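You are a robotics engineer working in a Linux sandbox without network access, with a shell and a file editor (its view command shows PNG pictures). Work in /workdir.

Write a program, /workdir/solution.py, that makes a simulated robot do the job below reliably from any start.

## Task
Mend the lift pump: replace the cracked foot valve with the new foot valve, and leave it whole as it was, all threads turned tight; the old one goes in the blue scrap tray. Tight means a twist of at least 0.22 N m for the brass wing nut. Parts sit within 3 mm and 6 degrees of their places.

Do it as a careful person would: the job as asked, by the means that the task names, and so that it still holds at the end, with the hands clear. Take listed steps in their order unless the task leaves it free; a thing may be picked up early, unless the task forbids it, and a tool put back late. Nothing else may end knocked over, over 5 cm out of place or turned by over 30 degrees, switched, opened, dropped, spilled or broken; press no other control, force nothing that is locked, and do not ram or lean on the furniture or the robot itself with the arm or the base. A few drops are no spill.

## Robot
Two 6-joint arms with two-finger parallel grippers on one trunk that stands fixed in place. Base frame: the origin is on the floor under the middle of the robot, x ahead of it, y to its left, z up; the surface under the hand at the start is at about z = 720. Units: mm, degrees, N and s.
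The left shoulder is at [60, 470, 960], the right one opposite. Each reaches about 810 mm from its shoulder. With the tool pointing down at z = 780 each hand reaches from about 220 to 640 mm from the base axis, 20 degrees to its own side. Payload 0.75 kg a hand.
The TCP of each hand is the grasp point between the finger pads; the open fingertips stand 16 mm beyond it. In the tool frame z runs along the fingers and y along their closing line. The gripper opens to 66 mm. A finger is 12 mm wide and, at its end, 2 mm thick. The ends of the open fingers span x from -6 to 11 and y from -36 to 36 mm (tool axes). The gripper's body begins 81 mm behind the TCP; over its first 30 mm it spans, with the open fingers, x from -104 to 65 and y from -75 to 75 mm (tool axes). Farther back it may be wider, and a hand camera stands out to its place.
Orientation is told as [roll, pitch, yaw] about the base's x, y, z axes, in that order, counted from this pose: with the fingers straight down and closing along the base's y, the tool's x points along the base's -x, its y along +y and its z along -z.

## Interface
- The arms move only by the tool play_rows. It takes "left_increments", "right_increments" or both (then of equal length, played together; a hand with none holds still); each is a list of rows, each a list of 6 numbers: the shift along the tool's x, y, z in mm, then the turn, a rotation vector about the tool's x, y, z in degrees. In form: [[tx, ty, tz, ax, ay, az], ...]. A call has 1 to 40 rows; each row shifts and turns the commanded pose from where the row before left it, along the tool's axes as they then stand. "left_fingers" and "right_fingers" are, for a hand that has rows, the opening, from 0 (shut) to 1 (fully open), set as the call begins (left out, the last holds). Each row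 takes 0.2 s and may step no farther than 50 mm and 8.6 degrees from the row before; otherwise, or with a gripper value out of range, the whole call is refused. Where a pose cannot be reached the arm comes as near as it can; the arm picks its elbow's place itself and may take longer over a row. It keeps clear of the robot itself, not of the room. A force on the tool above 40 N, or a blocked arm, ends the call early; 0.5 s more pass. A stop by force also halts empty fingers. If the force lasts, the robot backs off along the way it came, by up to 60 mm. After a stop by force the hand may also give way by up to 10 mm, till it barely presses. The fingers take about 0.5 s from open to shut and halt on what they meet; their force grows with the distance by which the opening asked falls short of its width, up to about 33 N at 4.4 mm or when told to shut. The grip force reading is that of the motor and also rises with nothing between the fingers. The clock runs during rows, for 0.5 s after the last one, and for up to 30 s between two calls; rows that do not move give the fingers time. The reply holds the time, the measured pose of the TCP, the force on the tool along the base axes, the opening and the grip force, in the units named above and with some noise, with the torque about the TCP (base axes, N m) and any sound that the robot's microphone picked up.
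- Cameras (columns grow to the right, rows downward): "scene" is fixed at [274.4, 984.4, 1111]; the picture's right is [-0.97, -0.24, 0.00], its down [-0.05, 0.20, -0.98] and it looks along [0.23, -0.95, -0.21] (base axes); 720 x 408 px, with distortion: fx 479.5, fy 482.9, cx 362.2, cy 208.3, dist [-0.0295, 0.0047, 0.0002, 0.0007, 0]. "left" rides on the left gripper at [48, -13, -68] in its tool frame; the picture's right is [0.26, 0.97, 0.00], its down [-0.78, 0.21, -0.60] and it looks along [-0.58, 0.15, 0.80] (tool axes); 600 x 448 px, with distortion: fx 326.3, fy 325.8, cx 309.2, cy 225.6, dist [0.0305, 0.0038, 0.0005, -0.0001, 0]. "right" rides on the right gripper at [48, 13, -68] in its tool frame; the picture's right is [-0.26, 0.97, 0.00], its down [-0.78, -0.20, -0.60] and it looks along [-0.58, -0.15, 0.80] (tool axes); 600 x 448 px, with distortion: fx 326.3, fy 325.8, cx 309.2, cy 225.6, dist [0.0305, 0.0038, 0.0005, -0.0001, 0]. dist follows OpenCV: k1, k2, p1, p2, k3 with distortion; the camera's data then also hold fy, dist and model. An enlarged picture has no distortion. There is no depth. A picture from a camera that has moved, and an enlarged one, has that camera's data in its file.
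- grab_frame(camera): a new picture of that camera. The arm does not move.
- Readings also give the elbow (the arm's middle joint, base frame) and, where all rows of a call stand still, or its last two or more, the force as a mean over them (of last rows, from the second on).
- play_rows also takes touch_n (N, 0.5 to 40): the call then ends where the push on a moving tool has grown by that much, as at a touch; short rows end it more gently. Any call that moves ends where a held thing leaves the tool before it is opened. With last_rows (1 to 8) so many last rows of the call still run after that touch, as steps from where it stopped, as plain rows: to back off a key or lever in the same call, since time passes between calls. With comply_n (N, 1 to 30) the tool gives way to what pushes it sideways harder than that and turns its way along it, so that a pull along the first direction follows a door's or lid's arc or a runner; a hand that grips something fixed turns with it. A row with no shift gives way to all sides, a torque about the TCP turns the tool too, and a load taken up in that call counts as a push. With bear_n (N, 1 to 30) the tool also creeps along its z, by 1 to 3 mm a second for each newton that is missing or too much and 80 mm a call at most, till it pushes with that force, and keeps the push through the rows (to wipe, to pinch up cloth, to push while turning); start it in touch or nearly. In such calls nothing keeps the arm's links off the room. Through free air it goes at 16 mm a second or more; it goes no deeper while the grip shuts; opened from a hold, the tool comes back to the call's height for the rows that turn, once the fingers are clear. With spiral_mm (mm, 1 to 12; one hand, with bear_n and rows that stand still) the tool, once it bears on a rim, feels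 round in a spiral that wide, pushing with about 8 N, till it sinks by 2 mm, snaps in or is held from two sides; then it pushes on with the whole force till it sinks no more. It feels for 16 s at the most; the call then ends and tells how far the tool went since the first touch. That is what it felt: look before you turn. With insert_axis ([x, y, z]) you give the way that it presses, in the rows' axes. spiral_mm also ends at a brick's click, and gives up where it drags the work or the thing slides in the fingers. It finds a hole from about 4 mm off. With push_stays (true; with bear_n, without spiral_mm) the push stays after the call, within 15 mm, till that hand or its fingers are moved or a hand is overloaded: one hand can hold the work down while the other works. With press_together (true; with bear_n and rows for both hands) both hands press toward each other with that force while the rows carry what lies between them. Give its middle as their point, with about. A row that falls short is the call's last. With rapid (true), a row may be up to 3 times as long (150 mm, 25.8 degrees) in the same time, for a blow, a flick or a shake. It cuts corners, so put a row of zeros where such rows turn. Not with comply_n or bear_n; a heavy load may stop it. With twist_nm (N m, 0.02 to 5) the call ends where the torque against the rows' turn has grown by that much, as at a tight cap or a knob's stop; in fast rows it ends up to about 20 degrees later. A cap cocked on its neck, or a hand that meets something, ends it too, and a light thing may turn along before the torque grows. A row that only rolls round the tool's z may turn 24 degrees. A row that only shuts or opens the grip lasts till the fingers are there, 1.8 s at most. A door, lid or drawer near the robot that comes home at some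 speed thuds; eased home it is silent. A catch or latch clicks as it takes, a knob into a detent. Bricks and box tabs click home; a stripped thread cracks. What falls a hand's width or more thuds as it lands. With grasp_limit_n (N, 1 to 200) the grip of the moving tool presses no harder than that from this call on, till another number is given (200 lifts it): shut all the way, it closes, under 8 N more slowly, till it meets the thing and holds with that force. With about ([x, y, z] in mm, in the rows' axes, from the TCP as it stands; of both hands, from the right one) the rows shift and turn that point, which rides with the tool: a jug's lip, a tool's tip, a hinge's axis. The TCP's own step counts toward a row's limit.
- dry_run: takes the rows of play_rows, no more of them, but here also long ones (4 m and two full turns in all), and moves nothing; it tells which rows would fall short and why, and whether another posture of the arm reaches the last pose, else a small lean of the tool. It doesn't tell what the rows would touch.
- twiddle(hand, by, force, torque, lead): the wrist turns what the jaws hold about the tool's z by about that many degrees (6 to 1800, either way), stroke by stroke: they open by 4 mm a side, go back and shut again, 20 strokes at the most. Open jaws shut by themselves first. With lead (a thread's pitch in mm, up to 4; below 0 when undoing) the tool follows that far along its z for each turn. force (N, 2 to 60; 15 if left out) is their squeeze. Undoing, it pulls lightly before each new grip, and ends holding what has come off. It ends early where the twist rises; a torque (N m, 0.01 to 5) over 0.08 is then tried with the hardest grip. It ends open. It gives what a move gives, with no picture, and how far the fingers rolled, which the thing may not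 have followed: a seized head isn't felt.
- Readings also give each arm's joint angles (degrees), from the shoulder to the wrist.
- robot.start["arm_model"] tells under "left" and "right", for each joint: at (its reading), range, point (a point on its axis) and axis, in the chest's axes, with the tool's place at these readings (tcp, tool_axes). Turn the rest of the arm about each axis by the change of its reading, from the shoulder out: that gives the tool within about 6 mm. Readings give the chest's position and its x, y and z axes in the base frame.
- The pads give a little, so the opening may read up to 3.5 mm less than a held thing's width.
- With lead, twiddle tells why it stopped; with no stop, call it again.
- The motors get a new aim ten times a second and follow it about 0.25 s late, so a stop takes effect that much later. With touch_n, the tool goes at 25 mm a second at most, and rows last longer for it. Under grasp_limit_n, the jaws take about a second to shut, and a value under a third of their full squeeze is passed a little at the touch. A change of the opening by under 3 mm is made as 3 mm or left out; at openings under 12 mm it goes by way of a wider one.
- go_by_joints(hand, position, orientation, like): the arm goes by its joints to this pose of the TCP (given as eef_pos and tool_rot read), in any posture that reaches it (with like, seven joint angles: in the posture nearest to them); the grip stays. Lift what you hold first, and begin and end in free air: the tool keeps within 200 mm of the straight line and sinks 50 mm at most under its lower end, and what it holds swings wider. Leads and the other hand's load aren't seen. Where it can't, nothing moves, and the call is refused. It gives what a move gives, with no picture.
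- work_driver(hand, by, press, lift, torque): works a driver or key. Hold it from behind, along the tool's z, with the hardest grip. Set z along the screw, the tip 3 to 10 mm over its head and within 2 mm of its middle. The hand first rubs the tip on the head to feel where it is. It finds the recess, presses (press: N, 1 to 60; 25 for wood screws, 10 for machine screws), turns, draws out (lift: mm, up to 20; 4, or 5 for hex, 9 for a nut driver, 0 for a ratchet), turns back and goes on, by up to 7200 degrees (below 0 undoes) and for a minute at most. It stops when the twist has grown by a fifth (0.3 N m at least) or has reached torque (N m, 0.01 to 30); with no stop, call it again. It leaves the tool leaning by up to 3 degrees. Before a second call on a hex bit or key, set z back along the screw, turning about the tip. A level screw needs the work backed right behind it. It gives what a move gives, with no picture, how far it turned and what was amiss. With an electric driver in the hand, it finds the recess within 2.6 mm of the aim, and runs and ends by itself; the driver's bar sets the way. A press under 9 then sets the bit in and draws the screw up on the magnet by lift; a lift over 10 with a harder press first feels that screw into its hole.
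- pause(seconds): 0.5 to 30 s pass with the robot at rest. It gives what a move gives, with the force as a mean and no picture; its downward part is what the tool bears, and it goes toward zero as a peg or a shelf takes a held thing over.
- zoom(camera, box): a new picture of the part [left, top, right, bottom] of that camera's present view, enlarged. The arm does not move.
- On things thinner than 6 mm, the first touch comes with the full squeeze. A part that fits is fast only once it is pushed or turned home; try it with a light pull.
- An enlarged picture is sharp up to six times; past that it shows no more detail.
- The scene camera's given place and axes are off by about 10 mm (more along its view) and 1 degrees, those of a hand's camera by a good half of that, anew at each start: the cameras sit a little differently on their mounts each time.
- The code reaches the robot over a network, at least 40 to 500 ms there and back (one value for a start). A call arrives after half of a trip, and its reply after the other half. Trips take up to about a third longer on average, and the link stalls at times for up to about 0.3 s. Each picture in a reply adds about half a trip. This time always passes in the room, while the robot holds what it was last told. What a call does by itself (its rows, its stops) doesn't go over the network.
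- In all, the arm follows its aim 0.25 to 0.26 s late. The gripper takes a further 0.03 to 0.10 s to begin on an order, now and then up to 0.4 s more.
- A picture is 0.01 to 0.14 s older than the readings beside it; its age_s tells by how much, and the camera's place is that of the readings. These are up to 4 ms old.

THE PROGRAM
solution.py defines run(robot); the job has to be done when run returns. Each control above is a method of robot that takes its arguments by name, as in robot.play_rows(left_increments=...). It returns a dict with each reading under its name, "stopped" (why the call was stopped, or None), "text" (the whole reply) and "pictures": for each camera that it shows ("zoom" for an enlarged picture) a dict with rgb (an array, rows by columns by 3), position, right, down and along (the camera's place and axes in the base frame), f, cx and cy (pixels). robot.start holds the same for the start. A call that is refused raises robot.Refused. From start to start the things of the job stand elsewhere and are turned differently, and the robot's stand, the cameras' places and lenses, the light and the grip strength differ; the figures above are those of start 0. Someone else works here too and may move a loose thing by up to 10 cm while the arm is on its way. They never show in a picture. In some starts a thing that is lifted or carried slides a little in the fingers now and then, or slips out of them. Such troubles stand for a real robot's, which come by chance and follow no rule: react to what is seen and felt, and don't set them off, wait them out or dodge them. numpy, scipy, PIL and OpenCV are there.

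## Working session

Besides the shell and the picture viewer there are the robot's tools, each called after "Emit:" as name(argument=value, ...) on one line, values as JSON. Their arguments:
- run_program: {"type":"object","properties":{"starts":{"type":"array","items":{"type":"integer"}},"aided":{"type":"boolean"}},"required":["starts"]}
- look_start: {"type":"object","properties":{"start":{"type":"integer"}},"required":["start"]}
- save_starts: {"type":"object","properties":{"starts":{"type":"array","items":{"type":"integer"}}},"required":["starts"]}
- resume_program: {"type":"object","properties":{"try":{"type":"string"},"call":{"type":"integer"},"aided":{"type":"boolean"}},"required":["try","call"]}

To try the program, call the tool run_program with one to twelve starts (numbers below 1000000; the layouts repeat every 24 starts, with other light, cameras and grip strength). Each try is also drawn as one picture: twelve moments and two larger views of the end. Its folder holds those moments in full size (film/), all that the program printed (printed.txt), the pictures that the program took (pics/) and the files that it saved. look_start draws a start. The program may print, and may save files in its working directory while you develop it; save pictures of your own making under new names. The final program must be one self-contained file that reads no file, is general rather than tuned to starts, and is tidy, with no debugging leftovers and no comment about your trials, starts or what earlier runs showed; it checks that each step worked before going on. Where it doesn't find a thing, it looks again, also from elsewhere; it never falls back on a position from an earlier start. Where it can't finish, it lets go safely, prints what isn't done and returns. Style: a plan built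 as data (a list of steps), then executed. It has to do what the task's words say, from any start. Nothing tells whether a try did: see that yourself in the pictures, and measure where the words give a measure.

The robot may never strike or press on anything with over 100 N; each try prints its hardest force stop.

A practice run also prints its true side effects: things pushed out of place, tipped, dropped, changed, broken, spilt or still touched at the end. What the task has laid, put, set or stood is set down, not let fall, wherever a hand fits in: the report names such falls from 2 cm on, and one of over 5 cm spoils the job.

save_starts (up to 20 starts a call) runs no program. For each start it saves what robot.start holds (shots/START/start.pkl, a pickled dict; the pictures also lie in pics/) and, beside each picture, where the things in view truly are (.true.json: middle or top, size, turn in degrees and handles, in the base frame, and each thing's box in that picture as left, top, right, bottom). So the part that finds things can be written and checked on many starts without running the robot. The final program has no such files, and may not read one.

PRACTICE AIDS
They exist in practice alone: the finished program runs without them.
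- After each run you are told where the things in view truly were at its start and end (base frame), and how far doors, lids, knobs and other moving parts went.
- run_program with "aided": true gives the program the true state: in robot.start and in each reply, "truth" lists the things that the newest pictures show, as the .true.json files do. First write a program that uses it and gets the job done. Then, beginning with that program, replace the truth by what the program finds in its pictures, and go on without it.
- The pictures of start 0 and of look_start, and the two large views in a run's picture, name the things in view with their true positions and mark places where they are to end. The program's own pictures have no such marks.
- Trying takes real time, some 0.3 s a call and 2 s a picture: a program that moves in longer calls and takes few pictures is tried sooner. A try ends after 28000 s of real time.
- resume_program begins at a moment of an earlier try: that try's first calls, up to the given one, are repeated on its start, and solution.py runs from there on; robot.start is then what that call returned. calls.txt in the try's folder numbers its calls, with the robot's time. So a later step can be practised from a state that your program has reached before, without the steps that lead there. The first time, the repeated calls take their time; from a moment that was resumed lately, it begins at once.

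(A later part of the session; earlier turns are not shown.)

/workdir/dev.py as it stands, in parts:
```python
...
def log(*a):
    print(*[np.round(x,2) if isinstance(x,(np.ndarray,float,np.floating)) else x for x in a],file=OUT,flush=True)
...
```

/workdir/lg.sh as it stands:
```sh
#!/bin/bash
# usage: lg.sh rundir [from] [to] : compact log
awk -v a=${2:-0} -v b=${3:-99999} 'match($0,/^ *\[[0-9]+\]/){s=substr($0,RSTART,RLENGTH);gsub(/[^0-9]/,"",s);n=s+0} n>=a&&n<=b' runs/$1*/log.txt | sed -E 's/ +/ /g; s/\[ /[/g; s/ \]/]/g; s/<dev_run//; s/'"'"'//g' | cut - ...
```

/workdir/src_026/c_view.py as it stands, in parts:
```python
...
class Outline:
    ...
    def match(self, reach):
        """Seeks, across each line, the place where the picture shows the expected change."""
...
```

Emit:
run_program(starts=[7,31,55,3,16,17,18,19,20,21,4,5], aided=true)

```text
start 7: the program ran to its end; ended at 490 s after 206 calls; force stops 4, the hardest at 40 N; side effects: lift nut0 is still touched; picture: runs/029_start7/film.png
truly, at the start (base frame, mm): new foot valve middle [416.0, -46.0, 732.0], turned 129.0 degrees; pump barrel middle [539.0, -143.0, 810.0], turned -135.0 degrees; pump plunger middle [555.0, -159.0, 844.0], turned -135.0 degrees; pump head middle [555.0, -159.0, 872.0], turned -135.0 degrees; brass wing nut middle [592.0, -122.0, 884.0], turned -135.0 degrees; brass wing nut middle [518.0, -196.0, 884.0], turned -135.0 degrees; red pump knob middle [555.0, -159.0, 913.0], turned -135.0 degrees; blue scrap tray top [276.0, -332.0, 724.0], turned -135.0 degrees; blue scrap tray middle [276.0, -332.0, 734.0], turned -135.0 degrees
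truly, at the end (base frame, mm): new foot valve middle [416.0, -46.0, 732.0], turned 129.0 degrees; pump barrel middle [538.0, -143.0, 810.0], turned -135.0 degrees; pump plunger middle [554.0, -160.0, 844.0], turned -136.0 degrees; pump head middle [555.0, -159.0, 872.0], turned -136.0 degrees; brass wing nut middle [592.0, -122.0, 890.0], turned 111.0 degrees; brass wing nut middle [518.0, -196.0, 884.0], turned -135.0 degrees; red pump knob middle [376.0, -141.0, 738.0], turned -119.0 degrees; leaflet middle [793.0, -250.0, 853.0], turned -136.0 degrees; blue scrap tray middle [276.0, -332.0, 734.0], turned -135.0 degrees
trouble 5 a part slipped out of the fingers
trouble 5 the arm was stopped: stopped in row 5 (right hand): the force on the tool passed its limit at 40 N (the readings are from after the stop); the commanded pose is now the measured one
trouble 5 the arm did not get to where it was sent
trouble 5 the arm was stopped: stopped in row 5 (right hand): the force on the tool passed its limit at 40 N (the readings are from after the stop); the commanded pose is now the measured one
trouble 5 the arm was stopped: stopped in row 4 (right hand): the force on the tool passed its limit at 40 N (the readings are from after the stop); the commanded pose is now the measured one
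trouble 5 the arm was stopped: stopped in row 4 (right hand): the force on the tool passed its limit at 40 N (the readings are from after the stop); the commanded pose is now the measured one
failed 5 unscrew the left wing nut

start 31: the program ran to its end; ended at 1266 s after 686 calls; force stops 0; side effects: none; picture: runs/029_start31/film.png
truly, at the start (base frame, mm): new foot valve middle [416.0, -46.0, 732.0], turned 129.0 degrees; pump barrel middle [539.0, -143.0, 810.0], turned -135.0 degrees; pump plunger middle [555.0, -159.0, 844.0], turned -135.0 degrees; pump head middle [555.0, -159.0, 872.0], turned -135.0 degrees; brass wing nut middle [592.0, -122.0, 884.0], turned -135.0 degrees; brass wing nut middle [518.0, -196.0, 884.0], turned -135.0 degrees; red pump knob middle [555.0, -159.0, 913.0], turned -135.0 degrees; blue scrap tray top [276.0, -332.0, 724.0], turned -135.0 degrees; blue scrap tray middle [276.0, -332.0, 734.0], turned -135.0 degrees
truly, at the end (base frame, mm): new foot valve middle [553.0, -158.0, 767.0], turned 89.0 degrees; pump barrel middle [571.0, -176.0, 810.0], turned 48.0 degrees; pump plunger middle [554.0, -160.0, 845.0], turned 47.0 degrees; pump head middle [555.0, -160.0, 872.0], turned 45.0 degrees; brass wing nut middle [394.0, -235.0, 733.0], turned 75.0 degrees; brass wing nut middle [329.0, -64.0, 733.0], turned 34.0 degrees; red pump knob middle [380.0, -146.0, 738.0], turned -121.0 degrees; cracked foot valve middle [288.0, -320.0, 736.0], turned -119.0 degrees; blue scrap tray top [276.0, -332.0, 724.0], turned -135.0 degrees; leaflet middle [793.0, -250.0, 853.0], turned -136.0 degrees; blue scrap tray middle [276.0, -332.0, 734.0], turned -135.0 degrees
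trouble 5 a part slipped out of the fingers
trouble 5 the left nut does not lie as it seemed to
trouble 10 the barrel and its head are not down
trouble 10 the barrel and its head are not down
trouble 10 the barrel and its head are not down
trouble 10 the barrel and its head are not down
trouble 10 the barrel and its head are not down
trouble 10 the barrel and its head are not down
failed 10 put the barrel back with its head and plunger

start 55: the program ran to its end; ended at 1776 s after 893 calls; force stops 1, the hardest at 40 N; side effects: none; picture: runs/029_start55/film.png
truly, at the start (base frame, mm): new foot valve middle [416.0, -46.0, 732.0], turned 129.0 degrees; pump barrel middle [539.0, -143.0, 810.0], turned -135.0 degrees; pump head middle [555.0, -159.0, 872.0], turned -135.0 degrees; brass wing nut middle [592.0, -122.0, 884.0], turned -135.0 degrees; brass wing nut middle [518.0, -196.0, 884.0], turned -135.0 degrees; red pump knob middle [555.0, -159.0, 913.0], turned -135.0 degrees; blue scrap tray top [276.0, -332.0, 724.0], turned -135.0 degrees; blue scrap tray middle [276.0, -332.0, 734.0], turned -135.0 degrees
truly, at the end (base frame, mm): new foot valve middle [554.0, -160.0, 767.0], turned 97.0 degrees; pump barrel middle [538.0, -143.0, 810.0], turned -136.0 degrees; pump plunger middle [555.0, -159.0, 845.0], turned -137.0 degrees; pump head middle [555.0, -159.0, 872.0], turned -136.0 degrees; brass wing nut middle [592.0, -122.0, 885.0], turned 70.0 degrees; brass wing nut middle [518.0, -196.0, 884.0], turned -31.0 degrees; red pump knob middle [555.0, -159.0, 913.0], turned -163.0 degrees; cracked foot valve middle [287.0, -320.0, 736.0], turned -120.0 degrees; leaflet middle [793.0, -250.0, 853.0], turned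 -136.0 degrees; blue scrap tray middle [276.0, -332.0, 734.0], turned -135.0 degrees
trouble 5 a part slipped out of the fingers
trouble 5 the arm was stopped: stopped in row 5 (right hand): the force on the tool passed its limit at 40 N (the readings are from after the stop); the commanded pose is now the measured one
trouble 9 a part slipped out of the fingers
trouble 12 the fingers missed the left nut
done

start 3: the program ran to its end; ended at 1298 s after 620 calls; force stops 0; side effects: none; picture: runs/029_start3/film.png
truly, at the start (base frame, mm): new foot valve middle [333.0, 363.0, 732.0], turned 94.0 degrees; pump barrel middle [432.0, 280.0, 810.0], turned -90.0 degrees; pump plunger middle [455.0, 280.0, 844.0], turned -90.0 degrees; pump head middle [455.0, 280.0, 872.0], turned -90.0 degrees; brass wing nut middle [455.0, 332.0, 884.0], turned -90.0 degrees; brass wing nut middle [455.0, 228.0, 884.0], turned -90.0 degrees; red pump knob middle [455.0, 280.0, 913.0], turned -90.0 degrees; blue scrap tray top [380.0, -40.0, 724.0], turned -90.0 degrees; blue scrap tray middle [380.0, -40.0, 734.0], turned -90.0 degrees
truly, at the end (base frame, mm): pump barrel middle [431.0, 280.0, 810.0], turned -90.0 degrees; pump plunger middle [454.0, 280.0, 844.0], turned -90.0 degrees; pump head middle [454.0, 280.0, 872.0], turned -90.0 degrees; brass wing nut middle [455.0, 332.0, 884.0], turned -57.0 degrees; brass wing nut middle [455.0, 228.0, 884.0], turned -90.0 degrees; red pump knob middle [454.0, 279.0, 913.0], turned -94.0 degrees; cracked foot valve middle [379.0, -26.0, 736.0], turned -180.0 degrees; pale roller middle [470.0, -547.0, 793.0], turned -90.0 degrees; pale roller middle [470.0, -625.0, 793.0], turned -90.0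 degrees; brass bush middle [345.0, -540.0, 731.0], turned -90.0 degrees; brass bush middle [345.0, -608.0, 731.0], turned -90.0 degrees; roller holder middle [470.0, -625.0, 734.0], turned -90.0 degrees; dark king roller middle [470.0, -703.0, 805.0], turned -90.0 degrees; brass bush middle [345.0, -676.0, 731.0], turned -90.0 degrees; leaflet middle [675.0, 360.0, 853.0], turned -85.0 degrees; blue scrap tray middle [380.0, -40.0, 734.0], turned -90.0 degrees
done

start 16: the program ran to its end; ended at 379 s after 183 calls; force stops 0; side effects: none; picture: runs/029_start16/film.png
truly, at the start (base frame, mm): new foot valve middle [351.0, 443.0, 732.0], turned 23.0 degrees; pump barrel middle [432.0, 280.0, 810.0], turned -90.0 degrees; pump plunger middle [455.0, 280.0, 844.0], turned -90.0 degrees; pump head middle [455.0, 280.0, 872.0], turned -90.0 degrees; brass wing nut middle [455.0, 332.0, 884.0], turned -90.0 degrees; brass wing nut middle [455.0, 228.0, 884.0], turned -90.0 degrees; red pump knob middle [455.0, 280.0, 913.0], turned -90.0 degrees; blue scrap tray top [380.0, -40.0, 724.0], turned -90.0 degrees; pale roller middle [470.0, -547.0, 793.0], turned -90.0 degrees; pale roller middle [470.0, -625.0, 793.0], turned -90.0 degrees; brass bush middle [345.0, -540.0, 731.0], turned -90.0 degrees; brass bush middle [275.0, -546.0, 731.0], turned -90.0 degrees; brass bush middle [345.0, -608.0, 731.0], turned -90.0 degrees; roller holder middle [470.0, -625.0, 734.0], turned -90.0 degrees; dark king roller middle [470.0, -703.0, 805.0], turned -90.0 degrees; brass bush middle [275.0, -614.0, 731.0], turned -90.0 degrees
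truly, at the end (base frame, mm): new foot valve middle [351.0, 443.0, 732.0], turned 23.0 degrees; pump barrel middle [431.0, 280.0, 810.0], turned -90.0 degrees; pump plunger middle [455.0, 280.0, 844.0], turned -89.0 degrees; pump head middle [455.0, 280.0, 872.0], turned -90.0 degrees; brass wing nut middle [455.0, 332.0, 884.0], turned -90.0 degrees; brass wing nut middle [455.0, 228.0, 884.0], turned -90.0 degrees; red pump knob middle [461.0, 523.0, 739.0], turned 134.0 degrees; pale roller middle [470.0, -547.0, 793.0], turned -90.0 degrees; pale roller middle [470.0, -625.0, 793.0], turned -90.0 degrees; brass bush middle [345.0, -540.0, 731.0], turned -90.0 degrees; brass bush middle [275.0, -546.0, 731.0], turned -90.0 degrees; brass bush middle [345.0, -608.0, 731.0], turned -90.0 degrees; roller holder middle [470.0, -625.0, 734.0], turned -90.0 degrees; dark king roller middle [470.0, -703.0, 805.0], turned -90.0 degrees; brass bush middle [275.0, -614.0, 731.0], turned -90.0 degrees; brass bush middle [345.0, -676.0, 731.0], turned -90.0 degrees
trouble 5 dev drop
trouble 6 dev drop
trouble 6 row 1 steps farther than a row can; nothing moved

start 17: the program ran to its end; ended at 586 s after 220 calls; force stops 0; side effects: lift knob is still touched; picture: runs/029_start17/film.png
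truly, at the start (base frame, mm): new foot valve middle [399.0, 271.0, 732.0], turned -156.0 degrees; pump barrel middle [532.0, 280.0, 810.0], turned -90.0 degrees; pump plunger middle [555.0, 280.0, 844.0], turned -90.0 degrees; pump head middle [555.0, 280.0, 872.0], turned -90.0 degrees; brass wing nut middle [555.0, 332.0, 884.0], turned -90.0 degrees; brass wing nut middle [555.0, 228.0, 884.0], turned -90.0 degrees; red pump knob middle [555.0, 280.0, 913.0], turned -90.0 degrees; blue scrap tray top [480.0, -40.0, 724.0], turned -90.0 degrees; blue scrap tray middle [480.0, -40.0, 734.0], turned -90.0 degrees
truly, at the end (base frame, mm): new foot valve middle [399.0, 271.0, 732.0], turned -156.0 degrees; pump barrel middle [532.0, 280.0, 810.0], turned -90.0 degrees; pump plunger middle [555.0, 280.0, 845.0], turned -90.0 degrees; pump head middle [555.0, 280.0, 872.0], turned -90.0 degrees; brass wing nut middle [555.0, 332.0, 884.0], turned -90.0 degrees; brass wing nut middle [555.0, 228.0, 884.0], turned -90.0 degrees; red pump knob middle [416.0, 268.0, 808.0], turned 54.0 degrees; blue scrap tray top [480.0, -40.0, 724.0], turned -90.0 degrees; brass bush middle [375.0, -546.0, 731.0], turned -90.0 degrees; brass bush middle [445.0, -540.0, 731.0], turned -90.0 degrees; blue scrap tray middle [480.0, -40.0, 734.0], turned -90.0 degrees; pale roller middle [570.0, -547.0, 793.0], turned -90.0 degrees; brass bush middle [375.0, -614.0, 731.0], turned -90.0 degrees; brass bush middle [445.0, -608.0, 731.0], turned -90.0 degrees; pale roller middle [570.0, -625.0, 793.0], turned -90.0 degrees; brass bush middle [375.0, -682.0, 731.0], turned -90.0 degrees
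trouble 5 dev drop
trouble 6 dev drop
trouble 6 the knob does not lie as it seemed to
trouble 7 dev drop
trouble 8 the arm did not get to where it was sent
trouble 8 the arm did not get to where it was sent
trouble 8 row 1 steps farther than a row can; nothing moved

start 18: the program ran to its end; ended at 156 s after 79 calls; force stops 0; side effects: lift knob is still touched; picture: runs/029_start18/film.png
truly, at the start (base frame, mm): new foot valve middle [433.0, 305.0, 732.0], turned -167.0 degrees; pump barrel middle [532.0, 280.0, 810.0], turned -90.0 degrees; pump head middle [555.0, 280.0, 872.0], turned -90.0 degrees; brass wing nut middle [555.0, 332.0, 884.0], turned -90.0 degrees; brass wing nut middle [555.0, 228.0, 884.0], turned -90.0 degrees; red pump knob middle [555.0, 280.0, 913.0], turned -90.0 degrees; blue scrap tray top [480.0, -40.0, 724.0], turned -90.0 degrees; blue scrap tray middle [480.0, -40.0, 734.0], turned -90.0 degrees
truly, at the end (base frame, mm): new foot valve middle [433.0, 305.0, 732.0], turned -167.0 degrees; pump barrel middle [532.0, 280.0, 810.0], turned -90.0 degrees; pump plunger middle [555.0, 280.0, 844.0], turned -90.0 degrees; pump head middle [555.0, 280.0, 872.0], turned -90.0 degrees; brass wing nut middle [555.0, 332.0, 884.0], turned -90.0 degrees; brass wing nut middle [555.0, 228.0, 884.0], turned -90.0 degrees; red pump knob middle [295.0, 181.0, 803.0], turned -99.0 degrees; blue scrap tray top [480.0, -40.0, 724.0], turned -90.0 degrees; blue scrap tray middle [480.0, -40.0, 734.0], turned -90.0 degrees; brass bush middle [375.0, -546.0, 731.0], turned -90.0 degrees; brass bush middle [445.0, -540.0, 731.0], turned -90.0 degrees; pale roller middle [570.0, -547.0, 793.0], turned -90.0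 degrees; brass bush middle [375.0, -614.0, 731.0], turned -90.0 degrees; brass bush middle [445.0, -608.0, 731.0], turned -90.0 degrees; pale roller middle [570.0, -625.0, 793.0], turned -90.0 degrees; brass bush middle [375.0, -682.0, 731.0], turned -90.0 degrees
trouble 5 the arm did not get to where it was sent
trouble 5 the arm did not get to where it was sent
trouble 5 row 1 steps farther than a row can; nothing moved

start 19: the program ran to its end; ended at 575 s after 252 calls; force stops 0; side effects: none; picture: runs/029_start19/film.png
truly, at the start (base frame, mm): new foot valve middle [303.0, 319.0, 732.0], turned -178.0 degrees; pump barrel middle [432.0, 330.0, 810.0], turned -90.0 degrees; pump head middle [455.0, 330.0, 872.0], turned -90.0 degrees; brass wing nut middle [455.0, 382.0, 884.0], turned -90.0 degrees; brass wing nut middle [455.0, 278.0, 884.0], turned -90.0 degrees; red pump knob middle [455.0, 330.0, 913.0], turned -90.0 degrees; blue scrap tray top [380.0, 10.0, 724.0], turned -90.0 degrees; pale roller middle [470.0, -497.0, 793.0], turned -90.0 degrees; pale roller middle [470.0, -575.0, 793.0], turned -90.0 degrees; brass bush middle [345.0, -490.0, 731.0], turned -90.0 degrees; brass bush middle [345.0, -558.0, 731.0], turned -90.0 degrees; dark king roller middle [470.0, -653.0, 805.0], turned -90.0 degrees; roller holder middle [470.0, -575.0, 734.0], turned -90.0 degrees; brass bush middle [345.0, -626.0, 731.0], turned -90.0 degrees; wing nut middle [300.0, -715.0, 733.0], turned -20.0 degrees
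truly, at the end (base frame, mm): new foot valve middle [303.0, 319.0, 732.0], turned -178.0 degrees; pump barrel middle [432.0, 330.0, 810.0], turned -90.0 degrees; pump plunger middle [455.0, 330.0, 844.0], turned -89.0 degrees; pump head middle [456.0, 330.0, 872.0], turned -90.0 degrees; brass wing nut middle [455.0, 382.0, 884.0], turned -90.0 degrees; brass wing nut middle [455.0, 278.0, 884.0], turned -90.0 degrees; red pump knob middle [377.0, 550.0, 738.0], turned -108.0 degrees; blue scrap tray top [380.0, 10.0, 724.0], turned -90.0 degrees; pale roller middle [470.0, -497.0, 793.0], turned -90.0 degrees; pale roller middle [470.0, -575.0, 793.0], turned -90.0 degrees; brass bush middle [345.0, -490.0, 731.0], turned -90.0 degrees; brass bush middle [345.0, -558.0, 731.0], turned -90.0 degrees; dark king roller middle [470.0, -653.0, 805.0], turned -90.0 degrees; roller holder middle [470.0, -575.0, 734.0], turned -90.0 degrees; brass bush middle [345.0, -626.0, 731.0], turned -90.0 degrees; wing nut middle [300.0, -715.0, 733.0], turned -20.0 degrees
trouble 5 dev drop
trouble 6 dev drop
trouble 7 dev drop
trouble 8 dev drop
trouble 9 the fingers missed the knob
trouble 9 the arm did not get to where it was sent
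trouble 9 the arm did not get to where it was sent
trouble 9 the arm did not get to where it was sent
trouble 9 the arm did not get to where it was sent
trouble 9 the arm did not get to where it was sent
failed 9 drop knob -138 84 19 45

start 20: the program ran to its end; ended at 549 s after 244 calls; force stops 1, the hardest at 59 N; side effects: none; picture: runs/029_start20/film.png
truly, at the start (base frame, mm): new foot valve middle [303.0, 236.0, 732.0], turned 156.0 degrees; pump barrel middle [432.0, 280.0, 810.0], turned -90.0 degrees; pump head middle [455.0, 280.0, 872.0], turned -90.0 degrees; brass wing nut middle [455.0, 332.0, 884.0], turned -90.0 degrees; brass wing nut middle [455.0, 228.0, 884.0], turned -90.0 degrees; red pump knob middle [455.0, 280.0, 913.0], turned -90.0 degrees; blue scrap tray top [380.0, -40.0, 724.0], turned -90.0 degrees; pale roller middle [470.0, -547.0, 793.0], turned -90.0 degrees; pale roller middle [470.0, -625.0, 793.0], turned -90.0 degrees; brass bush middle [345.0, -540.0, 731.0], turned -90.0 degrees; brass bush middle [275.0, -546.0, 731.0], turned -90.0 degrees; brass bush middle [345.0, -608.0, 731.0], turned -90.0 degrees; roller holder middle [470.0, -625.0, 734.0], turned -90.0 degrees; dark king roller middle [470.0, -703.0, 805.0], turned -90.0 degrees; brass bush middle [275.0, -614.0, 731.0], turned -90.0 degrees; brass bush middle [345.0, -676.0, 731.0], turned -90.0 degrees
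truly, at the end (base frame, mm): new foot valve middle [303.0, 236.0, 732.0], turned 156.0 degrees; pump barrel middle [432.0, 281.0, 810.0], turned -90.0 degrees; pump head middle [455.0, 280.0, 872.0], turned -90.0 degrees; brass wing nut middle [458.0, 571.0, 729.0], turned 169.0 degrees; red pump knob middle [393.0, 457.0, 738.0], turned -65.0 degrees; blue scrap tray top [380.0, -40.0, 724.0], turned -90.0 degrees; pale roller middle [470.0, -547.0, 793.0], turned -90.0 degrees; pale roller middle [470.0, -625.0, 793.0], turned -90.0 degrees; brass bush middle [345.0, -540.0, 731.0], turned -90.0 degrees; brass bush middle [275.0, -546.0, 731.0], turned -90.0 degrees; brass bush middle [345.0, -608.0, 731.0], turned -90.0 degrees; roller holder middle [470.0, -625.0, 734.0], turned -90.0 degrees; dark king roller middle [470.0, -703.0, 805.0], turned -90.0 degrees; brass bush middle [275.0, -614.0, 731.0], turned -90.0 degrees; brass bush middle [345.0, -676.0, 731.0], turned -90.0 degrees; brass bush middle [275.0, -682.0, 731.0], turned -90.0 degrees
trouble 6 dev drop
trouble 6 a part slipped out of the fingers
trouble 6 the arm did not get to where it was sent
trouble 6 the arm did not get to where it was sent
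trouble 6 row 12 steps farther than a row can; nothing moved

start 21: the program ran to its end; ended at 564 s after 291 calls; force stops 0; side effects: none; picture: runs/029_start21/film.png
truly, at the start (base frame, mm): new foot valve middle [389.0, 350.0, 732.0], turned 29.0 degrees; pump barrel middle [532.0, 280.0, 810.0], turned -90.0 degrees; pump plunger middle [555.0, 280.0, 844.0], turned -90.0 degrees; pump head middle [555.0, 280.0, 872.0], turned -90.0 degrees; brass wing nut middle [555.0, 332.0, 884.0], turned -90.0 degrees; brass wing nut middle [555.0, 228.0, 884.0], turned -90.0 degrees; red pump knob middle [555.0, 280.0, 913.0], turned -90.0 degrees; blue scrap tray top [480.0, -40.0, 724.0], turned -90.0 degrees; blue scrap tray middle [480.0, -40.0, 734.0], turned -90.0 degrees
truly, at the end (base frame, mm): new foot valve middle [388.0, 353.0, 732.0], turned 29.0 degrees; pump barrel middle [531.0, 280.0, 810.0], turned -90.0 degrees; pump plunger middle [555.0, 280.0, 844.0], turned -91.0 degrees; pump head middle [555.0, 280.0, 872.0], turned -90.0 degrees; brass wing nut middle [504.0, 500.0, 728.0], turned -32.0 degrees; brass wing nut middle [555.0, 228.0, 884.0], turned -90.0 degrees; red pump knob middle [422.0, 170.0, 738.0], turned -110.0 degrees; blue scrap tray top [480.0, -40.0, 724.0], turned -90.0 degrees; brass bush middle [375.0, -546.0, 731.0], turned -90.0 degrees; brass bush middle [445.0, -540.0, 731.0], turned -90.0 degrees; pale roller middle [570.0, -547.0, 793.0], turned -90.0 degrees; brass bush middle [375.0, -614.0, 731.0], turned -90.0 degrees; brass bush middle [445.0, -608.0, 731.0], turned -90.0 degrees; pale roller middle [570.0, -625.0, 793.0], turned -90.0 degrees; brass bush middle [375.0, -682.0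, 731.0], turned -90.0 degrees; brass bush middle [445.0, -676.0, 731.0], turned -90.0 degrees
trouble 6 dev drop
trouble 6 a part slipped out of the fingers
trouble 7 dev drop
trouble 7 a part slipped out of the fingers
trouble 8 dev drop
trouble 8 the arm did not get to where it was sent
trouble 8 row 1 steps farther than a row can; nothing moved

start 4: the program ran to its end; ended at 987 s after 362 calls; force stops 0; side effects: none; picture: runs/029_start4/film.png
truly, at the start (base frame, mm): new foot valve middle [381.0, 291.0, 732.0], turned -120.0 degrees; pump barrel middle [532.0, 280.0, 810.0], turned -90.0 degrees; pump head middle [555.0, 280.0, 872.0], turned -90.0 degrees; brass wing nut middle [555.0, 332.0, 884.0], turned -90.0 degrees; brass wing nut middle [555.0, 228.0, 884.0], turned -90.0 degrees; red pump knob middle [555.0, 280.0, 913.0], turned -90.0 degrees; blue scrap tray top [480.0, -40.0, 724.0], turned -90.0 degrees; blue scrap tray middle [480.0, -40.0, 734.0], turned -90.0 degrees
truly, at the end (base frame, mm): new foot valve middle [381.0, 291.0, 732.0], turned -120.0 degrees; pump barrel middle [532.0, 280.0, 810.0], turned -90.0 degrees; brass wing nut middle [552.0, 475.0, 735.0], turned -67.0 degrees; brass wing nut middle [555.0, 228.0, 884.0], turned -90.0 degrees; red pump knob middle [418.0, 399.0, 738.0], turned -78.0 degrees; blue scrap tray top [480.0, -40.0, 724.0], turned -90.0 degrees; brass bush middle [375.0, -546.0, 731.0], turned -90.0 degrees; brass bush middle [445.0, -540.0, 731.0], turned -90.0 degrees; pale roller middle [570.0, -547.0, 793.0], turned -90.0 degrees; brass bush middle [375.0, -614.0, 731.0], turned -90.0 degrees; brass bush middle [445.0, -608.0, 731.0], turned -90.0 degrees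; pale roller middle [570.0, -625.0, 793.0], turned -90.0 degrees; brass bush middle [375.0, -682.0, 731.0], turned -90.0 degrees; brass bush middle [445.0, -676.0, 731.0], turned -90.0 degrees; leaflet middle [778.0, 355.0, 853.0], turned -90.0 degrees; roller holder middle [570.0, -625.0, 734.0], turned -90.0 degrees
trouble 3 a part slipped out of the fingers
trouble 6 dev drop
trouble 7 dev drop
trouble 8 the left nut does not lie as it seemed to
trouble 8 the left nut does not lie as it seemed to
trouble 8 the left nut does not lie as it seemed to
trouble 8 the hand could not be lined up with the left nut
trouble 8 the hand could not be lined up with the left nut
trouble 8 the hand could not be lined up with the left nut
failed 8 drop left nut -150 -26 167 26

start 5: the program ran to its end; ended at 626 s after 295 calls; force stops 0; side effects: none; picture: runs/029_start5/film.png
truly, at the start (base frame, mm): new foot valve middle [348.0, 363.0, 732.0], turned -8.0 degrees; pump barrel middle [482.0, 330.0, 810.0], turned -90.0 degrees; pump head middle [505.0, 330.0, 872.0], turned -90.0 degrees; brass wing nut middle [505.0, 382.0, 884.0], turned -90.0 degrees; brass wing nut middle [505.0, 278.0, 884.0], turned -90.0 degrees; red pump knob middle [505.0, 330.0, 913.0], turned -90.0 degrees; blue scrap tray top [430.0, 10.0, 724.0], turned -90.0 degrees; pale roller middle [520.0, -497.0, 793.0], turned -90.0 degrees; brass bush middle [395.0, -490.0, 731.0], turned -90.0 degrees; pale roller middle [520.0, -575.0, 793.0], turned -90.0 degrees; brass bush middle [325.0, -496.0, 731.0], turned -90.0 degrees; brass bush middle [395.0, -558.0, 731.0], turned -90.0 degrees; brass bush middle [325.0, -564.0, 731.0], turned -90.0 degrees; dark king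 roller middle [520.0, -653.0, 805.0], turned -90.0 degrees; brass bush middle [395.0, -626.0, 731.0], turned -90.0 degrees; roller holder middle [520.0, -575.0, 734.0], turned -90.0 degrees
truly, at the end (base frame, mm): new foot valve middle [346.0, 358.0, 732.0], turned -8.0 degrees; pump barrel middle [481.0, 330.0, 810.0], turned -90.0 degrees; pump plunger middle [505.0, 330.0, 844.0], turned -91.0 degrees; pump head middle [505.0, 330.0, 872.0], turned -90.0 degrees; brass wing nut middle [462.0, 560.0, 728.0], turned 157.0 degrees; brass wing nut middle [505.0, 278.0, 884.0], turned -90.0 degrees; red pump knob middle [368.0, 214.0, 738.0], turned -109.0 degrees; pale roller middle [520.0, -497.0, 793.0], turned -90.0 degrees; brass bush middle [395.0, -490.0, 731.0], turned -90.0 degrees; pale roller middle [520.0, -575.0, 793.0], turned -90.0 degrees; brass bush middle [325.0, -496.0, 731.0], turned -90.0 degrees; brass bush middle [395.0, -558.0, 731.0], turned -90.0 degrees; brass bush middle [325.0, -564.0, 731.0], turned -90.0 degrees; dark king roller middle [520.0, -653.0, 805.0], turned -90.0 degrees; brass bush middle [395.0, -626.0, 731.0], turned -90.0 degrees; roller holder middle [520.0, -575.0, 734.0], turned -90.0 degrees
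trouble 6 dev drop
trouble 6 a part slipped out of the fingers
trouble 7 dev drop
trouble 8 dev drop
trouble 8 the arm did not get to where it was sent
trouble 8 row 1 steps farther than a row can; nothing moved
```

```bash
cd /workdir; grep -n "TROUBLE" runs/029_start7/log.txt | head; W=210 ./lg.sh 029_start7 160 200 | grep -v "^ File\|^    \|Traceback"
```

```text
275:TROUBLE 5 Slip('a part slipped out of the fingers')
302:TROUBLE 5 Trouble('the arm was stopped: stopped in row 5 (right hand): the force on the tool passed its limit at 40 N (the readings are from after the stop); the commanded pose is now the measured one')
324:TROUBLE 5 Trouble('the arm did not get to where it was sent')
346:TROUBLE 5 Trouble('the arm was stopped: stopped in row 5 (right hand): the force on the tool passed its limit at 40 N (the readings are from after the stop); the commanded pose is now the measured one')
368:TROUBLE 5 Trouble('the arm was stopped: stopped in row 4 (right hand): the force on the tool passed its limit at 40 N (the readings are from after the stop); the commanded pose is now the measured one')
390:TROUBLE 5 Trouble('the arm was stopped: stopped in row 4 (right hand): the force on the tool passed its limit at 40 N (the readings are from after the stop); the commanded pose is now the measured one')
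[160] LOOK sight<locate<is_still_there<close_in<grip_nut [left nut, head, base] cam [-0.28 -0.07 -0.03 -0.01 -0.04 -0.02] {left nut: (70, 62), head: (102, 100), barrel: (0, 0), base: (32, 25)} 0.7s
 left nut [-0.05 52.11 156.89 -44.9] tilt 0 [-0.02 0.02]
 truth brass wing nut [0. 52.33] z [157. 182.] yaw -46.0 tilt 0
[161] t=390 move<travel<close_in tips [-0.05 55.47 216.07] yaw 47 q6 -32 lean 21.4 lag [0.1 -1.93 1.09 0.28 -0.73 -0.12] F [10 6 -1] Tz 0.07 w 33.8
[162] LOOK sight<locate<is_still_there<close_in<grip_nut [left nut, head, base] cam [0.13 -0.13 0.11 0.02 0.01 0.02] {left nut: (69, 64), head: (157, 140), barrel: (0, 0), base: (41, 32)} 0.2s
 left nut [0.05 52.04 156.88 -45.72] tilt 0 [-0.02 -0.]
 truth brass wing nut [0. 52.33] z [157. 182.] yaw -46.0 tilt 0
[163] t=393 settle<adjust<close_in tips [0.6 52.47 186.19] yaw 46 q6 -32 lean 18.5 lag [0.32 -2.14 1.64 -0.33 -1.11 -0.46] F [20 11 2] Tz 0.1 w 33.8
[164] LOOK sight<locate<is_still_there<close_in<grip_nut [left nut, head, base] cam [0.12 -0.02 -0.08 -0.02 0.01 0.01] {left nut: (68, 67), head: (179, 155), barrel: (0, 0), base: (66, 54)} 0.2s
 left nut [0.05 52.08 156.86 -45.86] tilt 0 [0.01 0.02]
 truth brass wing nut [0. 52.33] z [157. 182.] yaw -46.0 tilt 0
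[165] t=396 feel<close_in<grip_nut tips [1.24 54.08 168.75] yaw 45 q6 -33 lean 17.9 lag [0.35 -0.26 0.56 -0.23 -0.58 -0.31] F [-9 -7 0] Tz 0.08 w 33.8
[166] t=398 feel<touch_up<close_in tips [-0.05 52.18 166.76] yaw 45 q6 -33 lean 17.2 lag [0.25 -0.41 0.63 -0.17 -0.79 0.3] F [-17 -11 -1] Tz -0.08 w 33.8
[167] t=399 feel<touch_up<close_in tips [-0.26 53.85 167.] yaw 45 q6 -33 lean 17.5 lag [0.2 -0.56 0.89 0.07 -0.95 0.3] F [-12 -8 -1] Tz -0.06 w 33.8
[168] t=401 grip<shut_on<grip_nut<unscrew tips [0.97 52.95 166.69] yaw 45 q6 -33 lean 17.4 lag [0.33 -0.5 0.74 0.07 -0.99 0.23] F [0 -1 2] Tz -0.1 w 18.3
[169] t=404 roll<turn<unscrew<take_off tips [-0.77 50.4 166.02] yaw -113 q6 170 lean 16.8 lag [0.13 -0.29 0.34 0.25 -1.4 1.11] F [7 4 10] Tz -0.13 w 16.9
[170] t=405 bear<relax<back_off<grip_nut tips [-0.75 50.29 166.11] yaw -112 q6 170 lean 16.8 lag [-0.03 -1.36 1.02 -0.16 -0.88 -0.21] F [5 3 2] Tz 0.14 w 16.8
[171] t=408 grip<back_off<grip_nut<unscrew tips [-0.82 50.35 166.11] yaw -112 q6 170 lean 16.8 lag [-0.04 -1.36 1.03 -0.16 -0.87 -0.21] F [-3 -1 -1] Tz 0.01 w 33.8
[172] t=410 move<back_off<grip_nut tips [-0.55 49.06 200.3] yaw -112 q6 170 lean 19.2 lag [0.02 -1.62 0.7 -0.16 -0.33 -0.1] F [16 11 2] Tz -0.01 w 33.8
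[173] t=418 move<travel<close_in tips [-0.76 51.89 211.18] yaw 67 q6 -10 lean 20.7 lag [0.16 -1.51 0.33 -0.06 -0.25 -0.08] F [18 12 0] Tz 0.1 w 33.8
[174] LOOK sight<locate<is_still_there<close_in<grip_nut [left nut, head, base] cam [-0.16 0.11 -0.07 0.01 -0.03 -0.02] {left nut: (70, 63), head: (94, 93), barrel: (0, 0), base: (26, 22)} 0.6s
 left nut [-0.02 52.08 157.56 134.54] tilt 0 [-0.03 0.02]
 truth brass wing nut [0. 52.33] z [157. 182.] yaw 134.0 tilt 0
[175] t=421 move<travel<close_in tips [1.76 52.53 215.62] yaw 46 q6 -32 lean 21.1 lag [-0.26 -1.35 -0.26 -0. -0.35 -0.22] F [0 0 -4] Tz 0.08 w 33.8
[176] LOOK sight<locate<is_still_there<close_in<grip_nut [left nut, head, base] cam [-0.12 0.04 0.17 0.01 0.01 -0.] {left nut: (83, 75), head: (157, 137), barrel: (0, 0), base: (41, 31)} 0.2s
 left nut [-0.04 52.09 157.52 134.27] tilt 0 [-0.03 -0.01]
 truth brass wing nut [0. 52.33] z [157. 182.] yaw 134.0 tilt 0
[177] t=425 settle<adjust<close_in tips [0.14 53.34 205.56] yaw 46 q6 -32 lean 19.9 lag [0.28 -0.54 1.91 -0.37 -1.41 -0.26] F [2 2 4] Tz 0.13 w 33.8
[178] t=428 settle<adjust<close_in tips [0.14 49.85 170.23] yaw 45 q6 -32 lean 17.3 lag [0.31 -1.69 0.81 -0.3 -0.63 -0.26] F [15 9 -1] Tz 0.09 w 33.8
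[179] t=431 settle<adjust<close_in tips [0.02 51.65 184.42] yaw 46 q6 -32 lean 18.4 lag [0.28 -1.61 0.74 -0.2 -0.58 -0.25] F [14 8 1] Tz 0.1 w 33.8
[180] LOOK sight<locate<is_still_there<close_in<grip_nut [left nut, head, base] cam [0.12 -0.01 -0.01 0. 0.02 0.02] {left nut: (74, 69), head: (184, 158), barrel: (0, 0), base: (67, 59)} 0.3s
 left nut [0.06 52.04 157.48 133.92] tilt 0 [-0.02 0.02]
 truth brass wing nut [0. 52.33] z [157. 182.] yaw 134.0 tilt 0
[181] t=434 feel<close_in<grip_nut tips [-1.32 53.69 169.56] yaw 45 q6 -33 lean 17.9 lag [0.08 -1.54 1.59 -0.03 -1.03 -0.04] F [11 6 0] Tz 0.01 w 33.8
[182] t=436 feel<touch_up<close_in tips [2.58 52.14 169.31] yaw 45 q6 -33 lean 17.7 lag [-0.16 -1.54 1.59 0.04 -1.23 0.15] F [10 6 0] Tz -0.11 w 33.8
[183] t=437 feel<touch_up<close_in tips [-1.94 53.27 167.27] yaw 45 q6 -33 lean 17.8 lag [0.06 -1.52 1.13 0.14 -0.74 -0.14] F [15 10 1] Tz 0.09 w 33.8
[184] t=439 grip<shut_on<grip_nut<unscrew tips [-0.07 52. 166.91] yaw 45 q6 -33 lean 17.6 lag [0.25 -1.5 1.08 0.13 -0.93 -0.12] F [11 6 0] Tz 0.02 w 18.3
 [185] play_rows: stopped in row 9 (right hand): the held thing left the tool; the commanded pose is now the measured one
TROUBLE 5 Slip(a part slipped out of the fingers)
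 step(job,*things);break
 ~~~~^^^^^^^^^^^^^
 loosen(self, name)
 ~~~~~~^^^^^^^^^^^^
 self.turn(nut, 360)
 ~~~~~~~~~^^^^^^^^^^
 stopped = arm.roll(np.clip(angle, -arm.ROLL - before, arm.ROLL - before), **options)
 return self.play([self.aim + np.eye(6)[5] * angle * k / n for k in range(1, n + 1)], **options)
 ~~~~~~~~~^^^^^^^^^^^^^^^^^^^^^^^^^^^^^^^^^^^^^^^^^^^^^^^^^^^^^^^^^^^^^^^^^^^^^^^^^^^^^^^
 s=_play(a,aims,opening,**o);T=a.tool;who=<.join(f.name for f in traceback.extract_stack()[-5:-1][::-1] if f.name not in(follow,play,run,attempt,<module>))
 raise Slip("a part slipped out of the fingers")
<run_path>.Slip: a part slipped out of the fingers

CKPT fail5_0 call 185
[187] t=444 bear<relax<back_off<recover tips [-2.62 52.47 175.25] yaw -138 q6 144 lean 18.4 lag [-0.05 -0.87 0.17 -0.09 -0.32 0.22] F [7 5 -1] Tz -0.01 w 0.0
[188] t=450 grip<back_off<recover tips [-2.55 52.43 175.66] yaw -138 q6 144 lean 18.3 lag [-0.03 -0.88 0.26 -0.12 -0.42 0.15] F [-6 -3 1] Tz 0.03 w 10.9
 [189] play_rows: stops so far: 1, the hardest at 40 N | stopped in row 5 (right hand): the force on the tool passed its limit at 40 N (the readings are from after the stop); the commanded pose is now the measu
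[189] t=452 move<back_off<recover tips [-2.19 52.28 176.82] yaw -138 q6 144 lean 18.4 lag [0. 0. 0. 0. 0. 0.] F [-5 -3 1] Tz -0.05 w 11.8 stopped in row 5 (right hand): the force on the tool passed its limit at
TROUBLE 5 Trouble(the arm was stopped: stopped in row 5 (right hand): the force on the tool passed its limit at 40 N (the readings are from after the stop); the commanded pose is now the measured one)
 if k: job.recover(trouble,k%2==0)
 ~~~~~~~~~~~^^^^^^^^^^^^^^^^
 return self.back_off()
 ~~~~~~~~~~~~~^^
 arm.move(raised(arm.tool, self.grip.approach + 12), speed=60)
 ~~~~~~~~^^^^^^^^^^^^^^^^^^^^^^^^^^^^^^^^^^^^^^^^^^^^^^^^^^^^^
 raise Trouble(f"the arm was stopped: {stopped}")
<run_path>.Trouble: the arm was stopped: stopped in row 5 (right hand): the force on the tool passed its limit at 40 N (the readings are from after the stop); the commanded pose is now the measured one

CKPT fail5_1 call 189
 [191] play_rows: stops so far: 1, the hardest at 40 N
[191] t=454 bear<relax<back_off<recover tips [-2.59 52.52 177.27] yaw -138 q6 144 lean 18.6 lag [-0.11 -0.59 -0.25 -0.01 0.07 0.09] F [14 9 3] Tz 0.04 w 11.2
 [192] play_rows: stops so far: 1, the hardest at 40 N
[192] t=462 grip<back_off<recover tips [-2.55 52.53 177.49] yaw -138 q6 144 lean 18.5 lag [-0.07 -0.66 -0.06 -0.12 -0.09 0.15] F [-8 -4 0] Tz 0.03 w 13.7
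 [193] play_rows: stops so far: 1, the hardest at 40 N
[193] t=464 move<back_off<recover tips [-2.8 51.85 177.95] yaw -138 q6 144 lean 18.3 lag [-0.12 -4.2 -0.13 0.11 1.05 -0.03] F [14 9 -27] Tz 0.16 w 13.8
TROUBLE 5 Trouble(the arm did not get to where it was sent)
 if k: job.recover(trouble,k%2==0)
 ~~~~~~~~~~~^^^^^^^^^^^^^^^^
 return self.back_off()
 ~~~~~~~~~~~~~^^
 arm.move(raised(arm.tool, self.grip.approach + 12), speed=60)
 ~~~~~~~~^^^^^^^^^^^^^^^^^^^^^^^^^^^^^^^^^^^^^^^^^^^^^^^^^^^^^
 raise Trouble("the arm did not get to where it was sent")
<run_path>.Trouble: the arm did not get to where it was sent

CKPT fail5_2 call 193
 [195] play_rows: stops so far: 1, the hardest at 40 N
[195] t=466 bear<relax<back_off<recover tips [-2.87 52.15 178.16] yaw -138 q6 144 lean 18.3 lag [-0.15 -2.23 -0.07 0.2 -0.42 0.06] F [-16 -11 -21] Tz 0.14 w 14.1
 [196] play_rows: stops so far: 1, the hardest at 40 N
[196] t=467 grip<back_off<recover tips [-2.79 52.13 178.26] yaw -138 q6 144 lean 18.3 lag [-0.15 -2.21 -0.07 0.22 -0.42 0.06] F [-16 -11 -21] Tz 0.14 w 14.2
 [197] play_rows: stops so far: 2, the hardest at 40 N | stopped in row 5 (right hand): the force on the tool passed its limit at 40 N (the readings are from after the stop); the commanded pose is now the measu
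[197] t=469 move<back_off<recover tips [-2.37 51.48 178.92] yaw -138 q6 144 lean 17.9 lag [0. 0. 0. 0. 0. 0.] F [-7 -5 -4] Tz -0.03 w 16.5 stopped in row 5 (right hand): the force on the tool passed its limit a
TROUBLE 5 Trouble(the arm was stopped: stopped in row 5 (right hand): the force on the tool passed its limit at 40 N (the readings are from after the stop); the commanded pose is now the measured one)
 if k: job.recover(trouble,k%2==0)
 ~~~~~~~~~~~^^^^^^^^^^^^^^^^
 return self.back_off()
 ~~~~~~~~~~~~~^^
 arm.move(raised(arm.tool, self.grip.approach + 12), speed=60)
 ~~~~~~~~^^^^^^^^^^^^^^^^^^^^^^^^^^^^^^^^^^^^^^^^^^^^^^^^^^^^^
 raise Trouble(f"the arm was stopped: {stopped}")
<run_path>.Trouble: the arm was stopped: stopped in row 5 (right hand): the force on the tool passed its limit at 40 N (the readings are from after the stop); the commanded pose is now the measured one

CKPT fail5_3 call 197
 [199] play_rows: stops so far: 2, the hardest at 40 N
[199] t=471 bear<relax<back_off<recover tips [-2.29 51.57 178.72] yaw -138 q6 144 lean 17.9 lag [-0.04 -2.29 0. -0.09 -0.51 0.05] F [10 7 -7] Tz -0.01 w 16.5
 [200] play_rows: stops so far: 2, the hardest at 40 N
[200] t=478 grip<back_off<recover tips [-2.35 51.5 178.81] yaw -138 q6 144 lean 17.9 lag [-0.05 -2.28 -0. -0.07 -0.53 0.05] F [11 7 -7] Tz -0.04 w 16.6
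```

```bash
cd /workdir && cat > lg.sh <<'EOF'
#!/bin/bash
# usage: lg.sh rundir [from] [to] : compact log
awk -v a=${2:-0} -v b=${3:-99999} 'match($0,/^ *\[[0-9]+\]/){s=substr($0,RSTART,RLENGTH);gsub(/[^0-9]/,"",s);n=s+0} /^Traceback/{t=1} /^CKPT/{t=0;next} !t&&n>=a&&n<=b' runs/$1*/log.txt | sed -E 's/ +/ /g; s/\[ /[/g; s/ \]/]/g; s/<dev_run//; s/'"'"'//g' | cut -c1-${W:-200}
EOF
W=260 ./lg.sh 029_start18 68 80; echo; W=260 ./lg.sh 029_start16 174 190;  echo; W=260 ./lg.sh 029_start21 284 295
```

```text
[68] t=140 feel<close_in<reach_for tips [-224.65 -119.5 17.84] yaw 89 q6 139 lean 0.4 lag [-0.02 0.1 0.07 0.87 -0.28 -0.2] F [-1 2 3] Tz 0.02 w 60.2
[69] t=142 grip<shut_on<reach_for<pick_up tips [-224.06 -119.8 17.74] yaw 90 q6 139 lean 0.2 lag [-0.03 0.13 -0.02 0.99 0.03 -0.6] F [-2 4 5] Tz 0.05 w 34.3
[70] t=144 move<pick_up<step tips [-224.88 -117.52 45.33] yaw 90 q6 139 lean 0.7 lag [-0.08 -1.32 -0.05 1.01 0.1 -0.2] F [2 -4 -6] Tz -0.02 w 34.3
[71] LOOK check_hold<pick_up<step<run [knob] cam [-0.01 0.02 -0.01 -0. 0. -0.] {knob: (103, 95), base: (0, 0)} 0.1s
 knob [-225.24 -120.9 27.86 -0.51] tilt 1 [0.02 -1.2] hold [3.63 0.29 33.46] [0.47 0.15]
 truth red pump knob [-224. -121.] z [27. 65.] yaw -14.0 tilt 0
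 [72] play_rows: left hand out of reach, approached as far as the arm can: row 12 (row 12: joint 6 at its end (1 is at the shoulder); short by 8.0 mm and 3.0 degrees)
[72] t=147 move<travel<step tips [-191.83 -43.72 51.29] yaw 90 q6 176 lean 22.0 lag [-7.11 7.18 18.61 -92.35 20.04 88.92] F [5 -7 -5] Tz 0.02 w 34.3
TROUBLE 5 Trouble(the arm did not get to where it was sent)
[74] t=150 feel<recover tips [-181.01 -38.56 76.14] yaw 89 q6 153 lean 18.3 lag [-3.3 -4.14 24.82 -60.8 -14.33 61.98] F [-6 5 1] Tz 0.07 w 34.3
[75] LOOK check_hold<pick_up<step<run [knob, base] cam [0.27 0.58 -0.44 0.03 -0.05 -0.09] {knob: (100, 97), base: (167, 163)} 0.1s
 knob [-177.94 -37.81 59.32 1.52] tilt 19 [-11.79 -14.44] hold [3.5 0.31 33.44] [0.76 0.]
 truth red pump knob [-180. -43.] z [51. 101.] yaw -12.0 tilt 18
[76] t=156 move<travel<step tips [-260.79 -96.16 80.28] yaw 101 q6 57 lean 31.0 lag [-9.58 20.15 15.81 -272.45 44.24 252.45] F [1 0 2] Tz 0.06 w 34.3
TROUBLE 5 Trouble(the arm did not get to where it was sent)
TROUBLE 5 Refused(row 1 steps farther than a row can; nothing moved)

[174] t=359 move<set_down<lay_aside tips [1.29 253.18 18.83] yaw 100 q6 44 lean 42.2 lag [-0.63 0.17 -0.86 -0.64 -0.1 0.07] F [-6 -3 5] Tz -0.06 w 33.5
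[175] t=360 feel<set_down<lay_aside tips [2.39 253.54 8.38] yaw 100 q6 43 lean 42.5 lag [-0.48 0.65 -0.73 -0.54 -0.71 -0.24] F [-10 -4 14] Tz 0.1 w 33.5
[176] t=362 bear<relax<back_off<set_down tips [2.62 253.56 8.49] yaw 100 q6 43 lean 42.6 lag [-0.25 -0.54 -0.34 -0.73 0.14 0.33] F [2 4 1] Tz -0.19 w 33.5
[177] t=363 grip<back_off<set_down<lay_aside tips [3.14 253.4 8.54] yaw 100 q6 43 lean 42.6 lag [-0.26 -0.56 -0.32 -0.87 0.17 0.33] F [0 0 1] Tz 0.05 w 52.6
[178] t=365 move<back_off<set_down tips [2.59 253.23 56.27] yaw 100 q6 48 lean 42.7 lag [-0.27 -1.36 0.28 -0.59 0.12 0.46] F [8 4 -7] Tz 0.06 w 52.6
[179] LOOK spot<sight<locate<make_handy [knob] cam [0.02 -0.01 -0.09 -0.01 -0.01 0.] {knob: (79, 61), base: (0, 0)} 1.5s
 knob [4.19 244.29 36.91 -7.32] tilt 178 [-0.18 -2.]
 truth red pump knob [6. 243.] z [0. 37.] yaw -136.0 tilt 180
[180] t=376 move<travel<close_in tips [-27.21 245.01 54.17] yaw -5 q6 23 lean 39.3 lag [-2.65 1.45 1.43 -180.42 52.07 175.03] F [2 -1 3] Tz 0.03 w 52.6
[181] LOOK spot<sight<locate<is_still_there [knob, base] cam [0.57 -0.71 0.27 0.16 0.15 0.32] {knob: (90, 68), base: (45, 26)} 1.6s
 knob [6.55 244.63 36.87 -8.73] tilt 179 [-0.51 0.2]
 truth red pump knob [6. 243.] z [0. 37.] yaw -136.0 tilt 180
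TROUBLE 6 Refused(row 1 steps farther than a row can; nothing moved)

[284] t=550 bear<relax<back_off<set_down tips [-46.05 231.77 8.77] yaw 60 q6 148 lean 48.8 lag [0.14 -0.25 -0.08 0.19 0.03 0.04] F [2 -1 -2] Tz 0.05 w 42.6
[285] t=552 grip<back_off<set_down<lay_aside tips [-45.49 231.7 9.08] yaw 60 q6 149 lean 49.0 lag [0.14 -0.25 -0.09 0.46 0.01 -0.27] F [3 -2 -3] Tz -0.03 w 59.7
[286] t=553 move<back_off<set_down tips [-47.22 232.12 49.84] yaw 60 q6 142 lean 48.9 lag [0.16 -0.7 0.01 0.07 0.25 -0.11] F [6 -1 -7] Tz -0.03 w 59.7
[287] LOOK spot<sight<locate<make_handy [left nut] cam [-0.08 -0.2 0.22 -0.04 0.1 -0.03] {left nut: (125, 98), base: (0, 0)} 6.7s
 left nut [-57.45 212.46 14.95 59.26] tilt 123 [24.49 41.57]
 truth brass wing nut [-51. 220.] z [-6. 23.] yaw 58.0 tilt 120
 [288] play_rows: left hand out of reach, approached as far as the arm can: row 12 (row 12: joint 6 at its end (1 is at the shoulder); short by 8.0 mm and 6.0 degrees)
[288] t=564 move<travel<close_in tips [-35.49 234.59 49.95] yaw 12 q6 175 lean 46.8 lag [-15.81 32.95 -75.86 -167.26 70.88 40.55] F [4 0 -6] Tz 0.12 w 59.7
TROUBLE 8 Trouble(the arm did not get to where it was sent)
TROUBLE 8 Refused(row 1 steps farther than a row can; nothing moved)
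```

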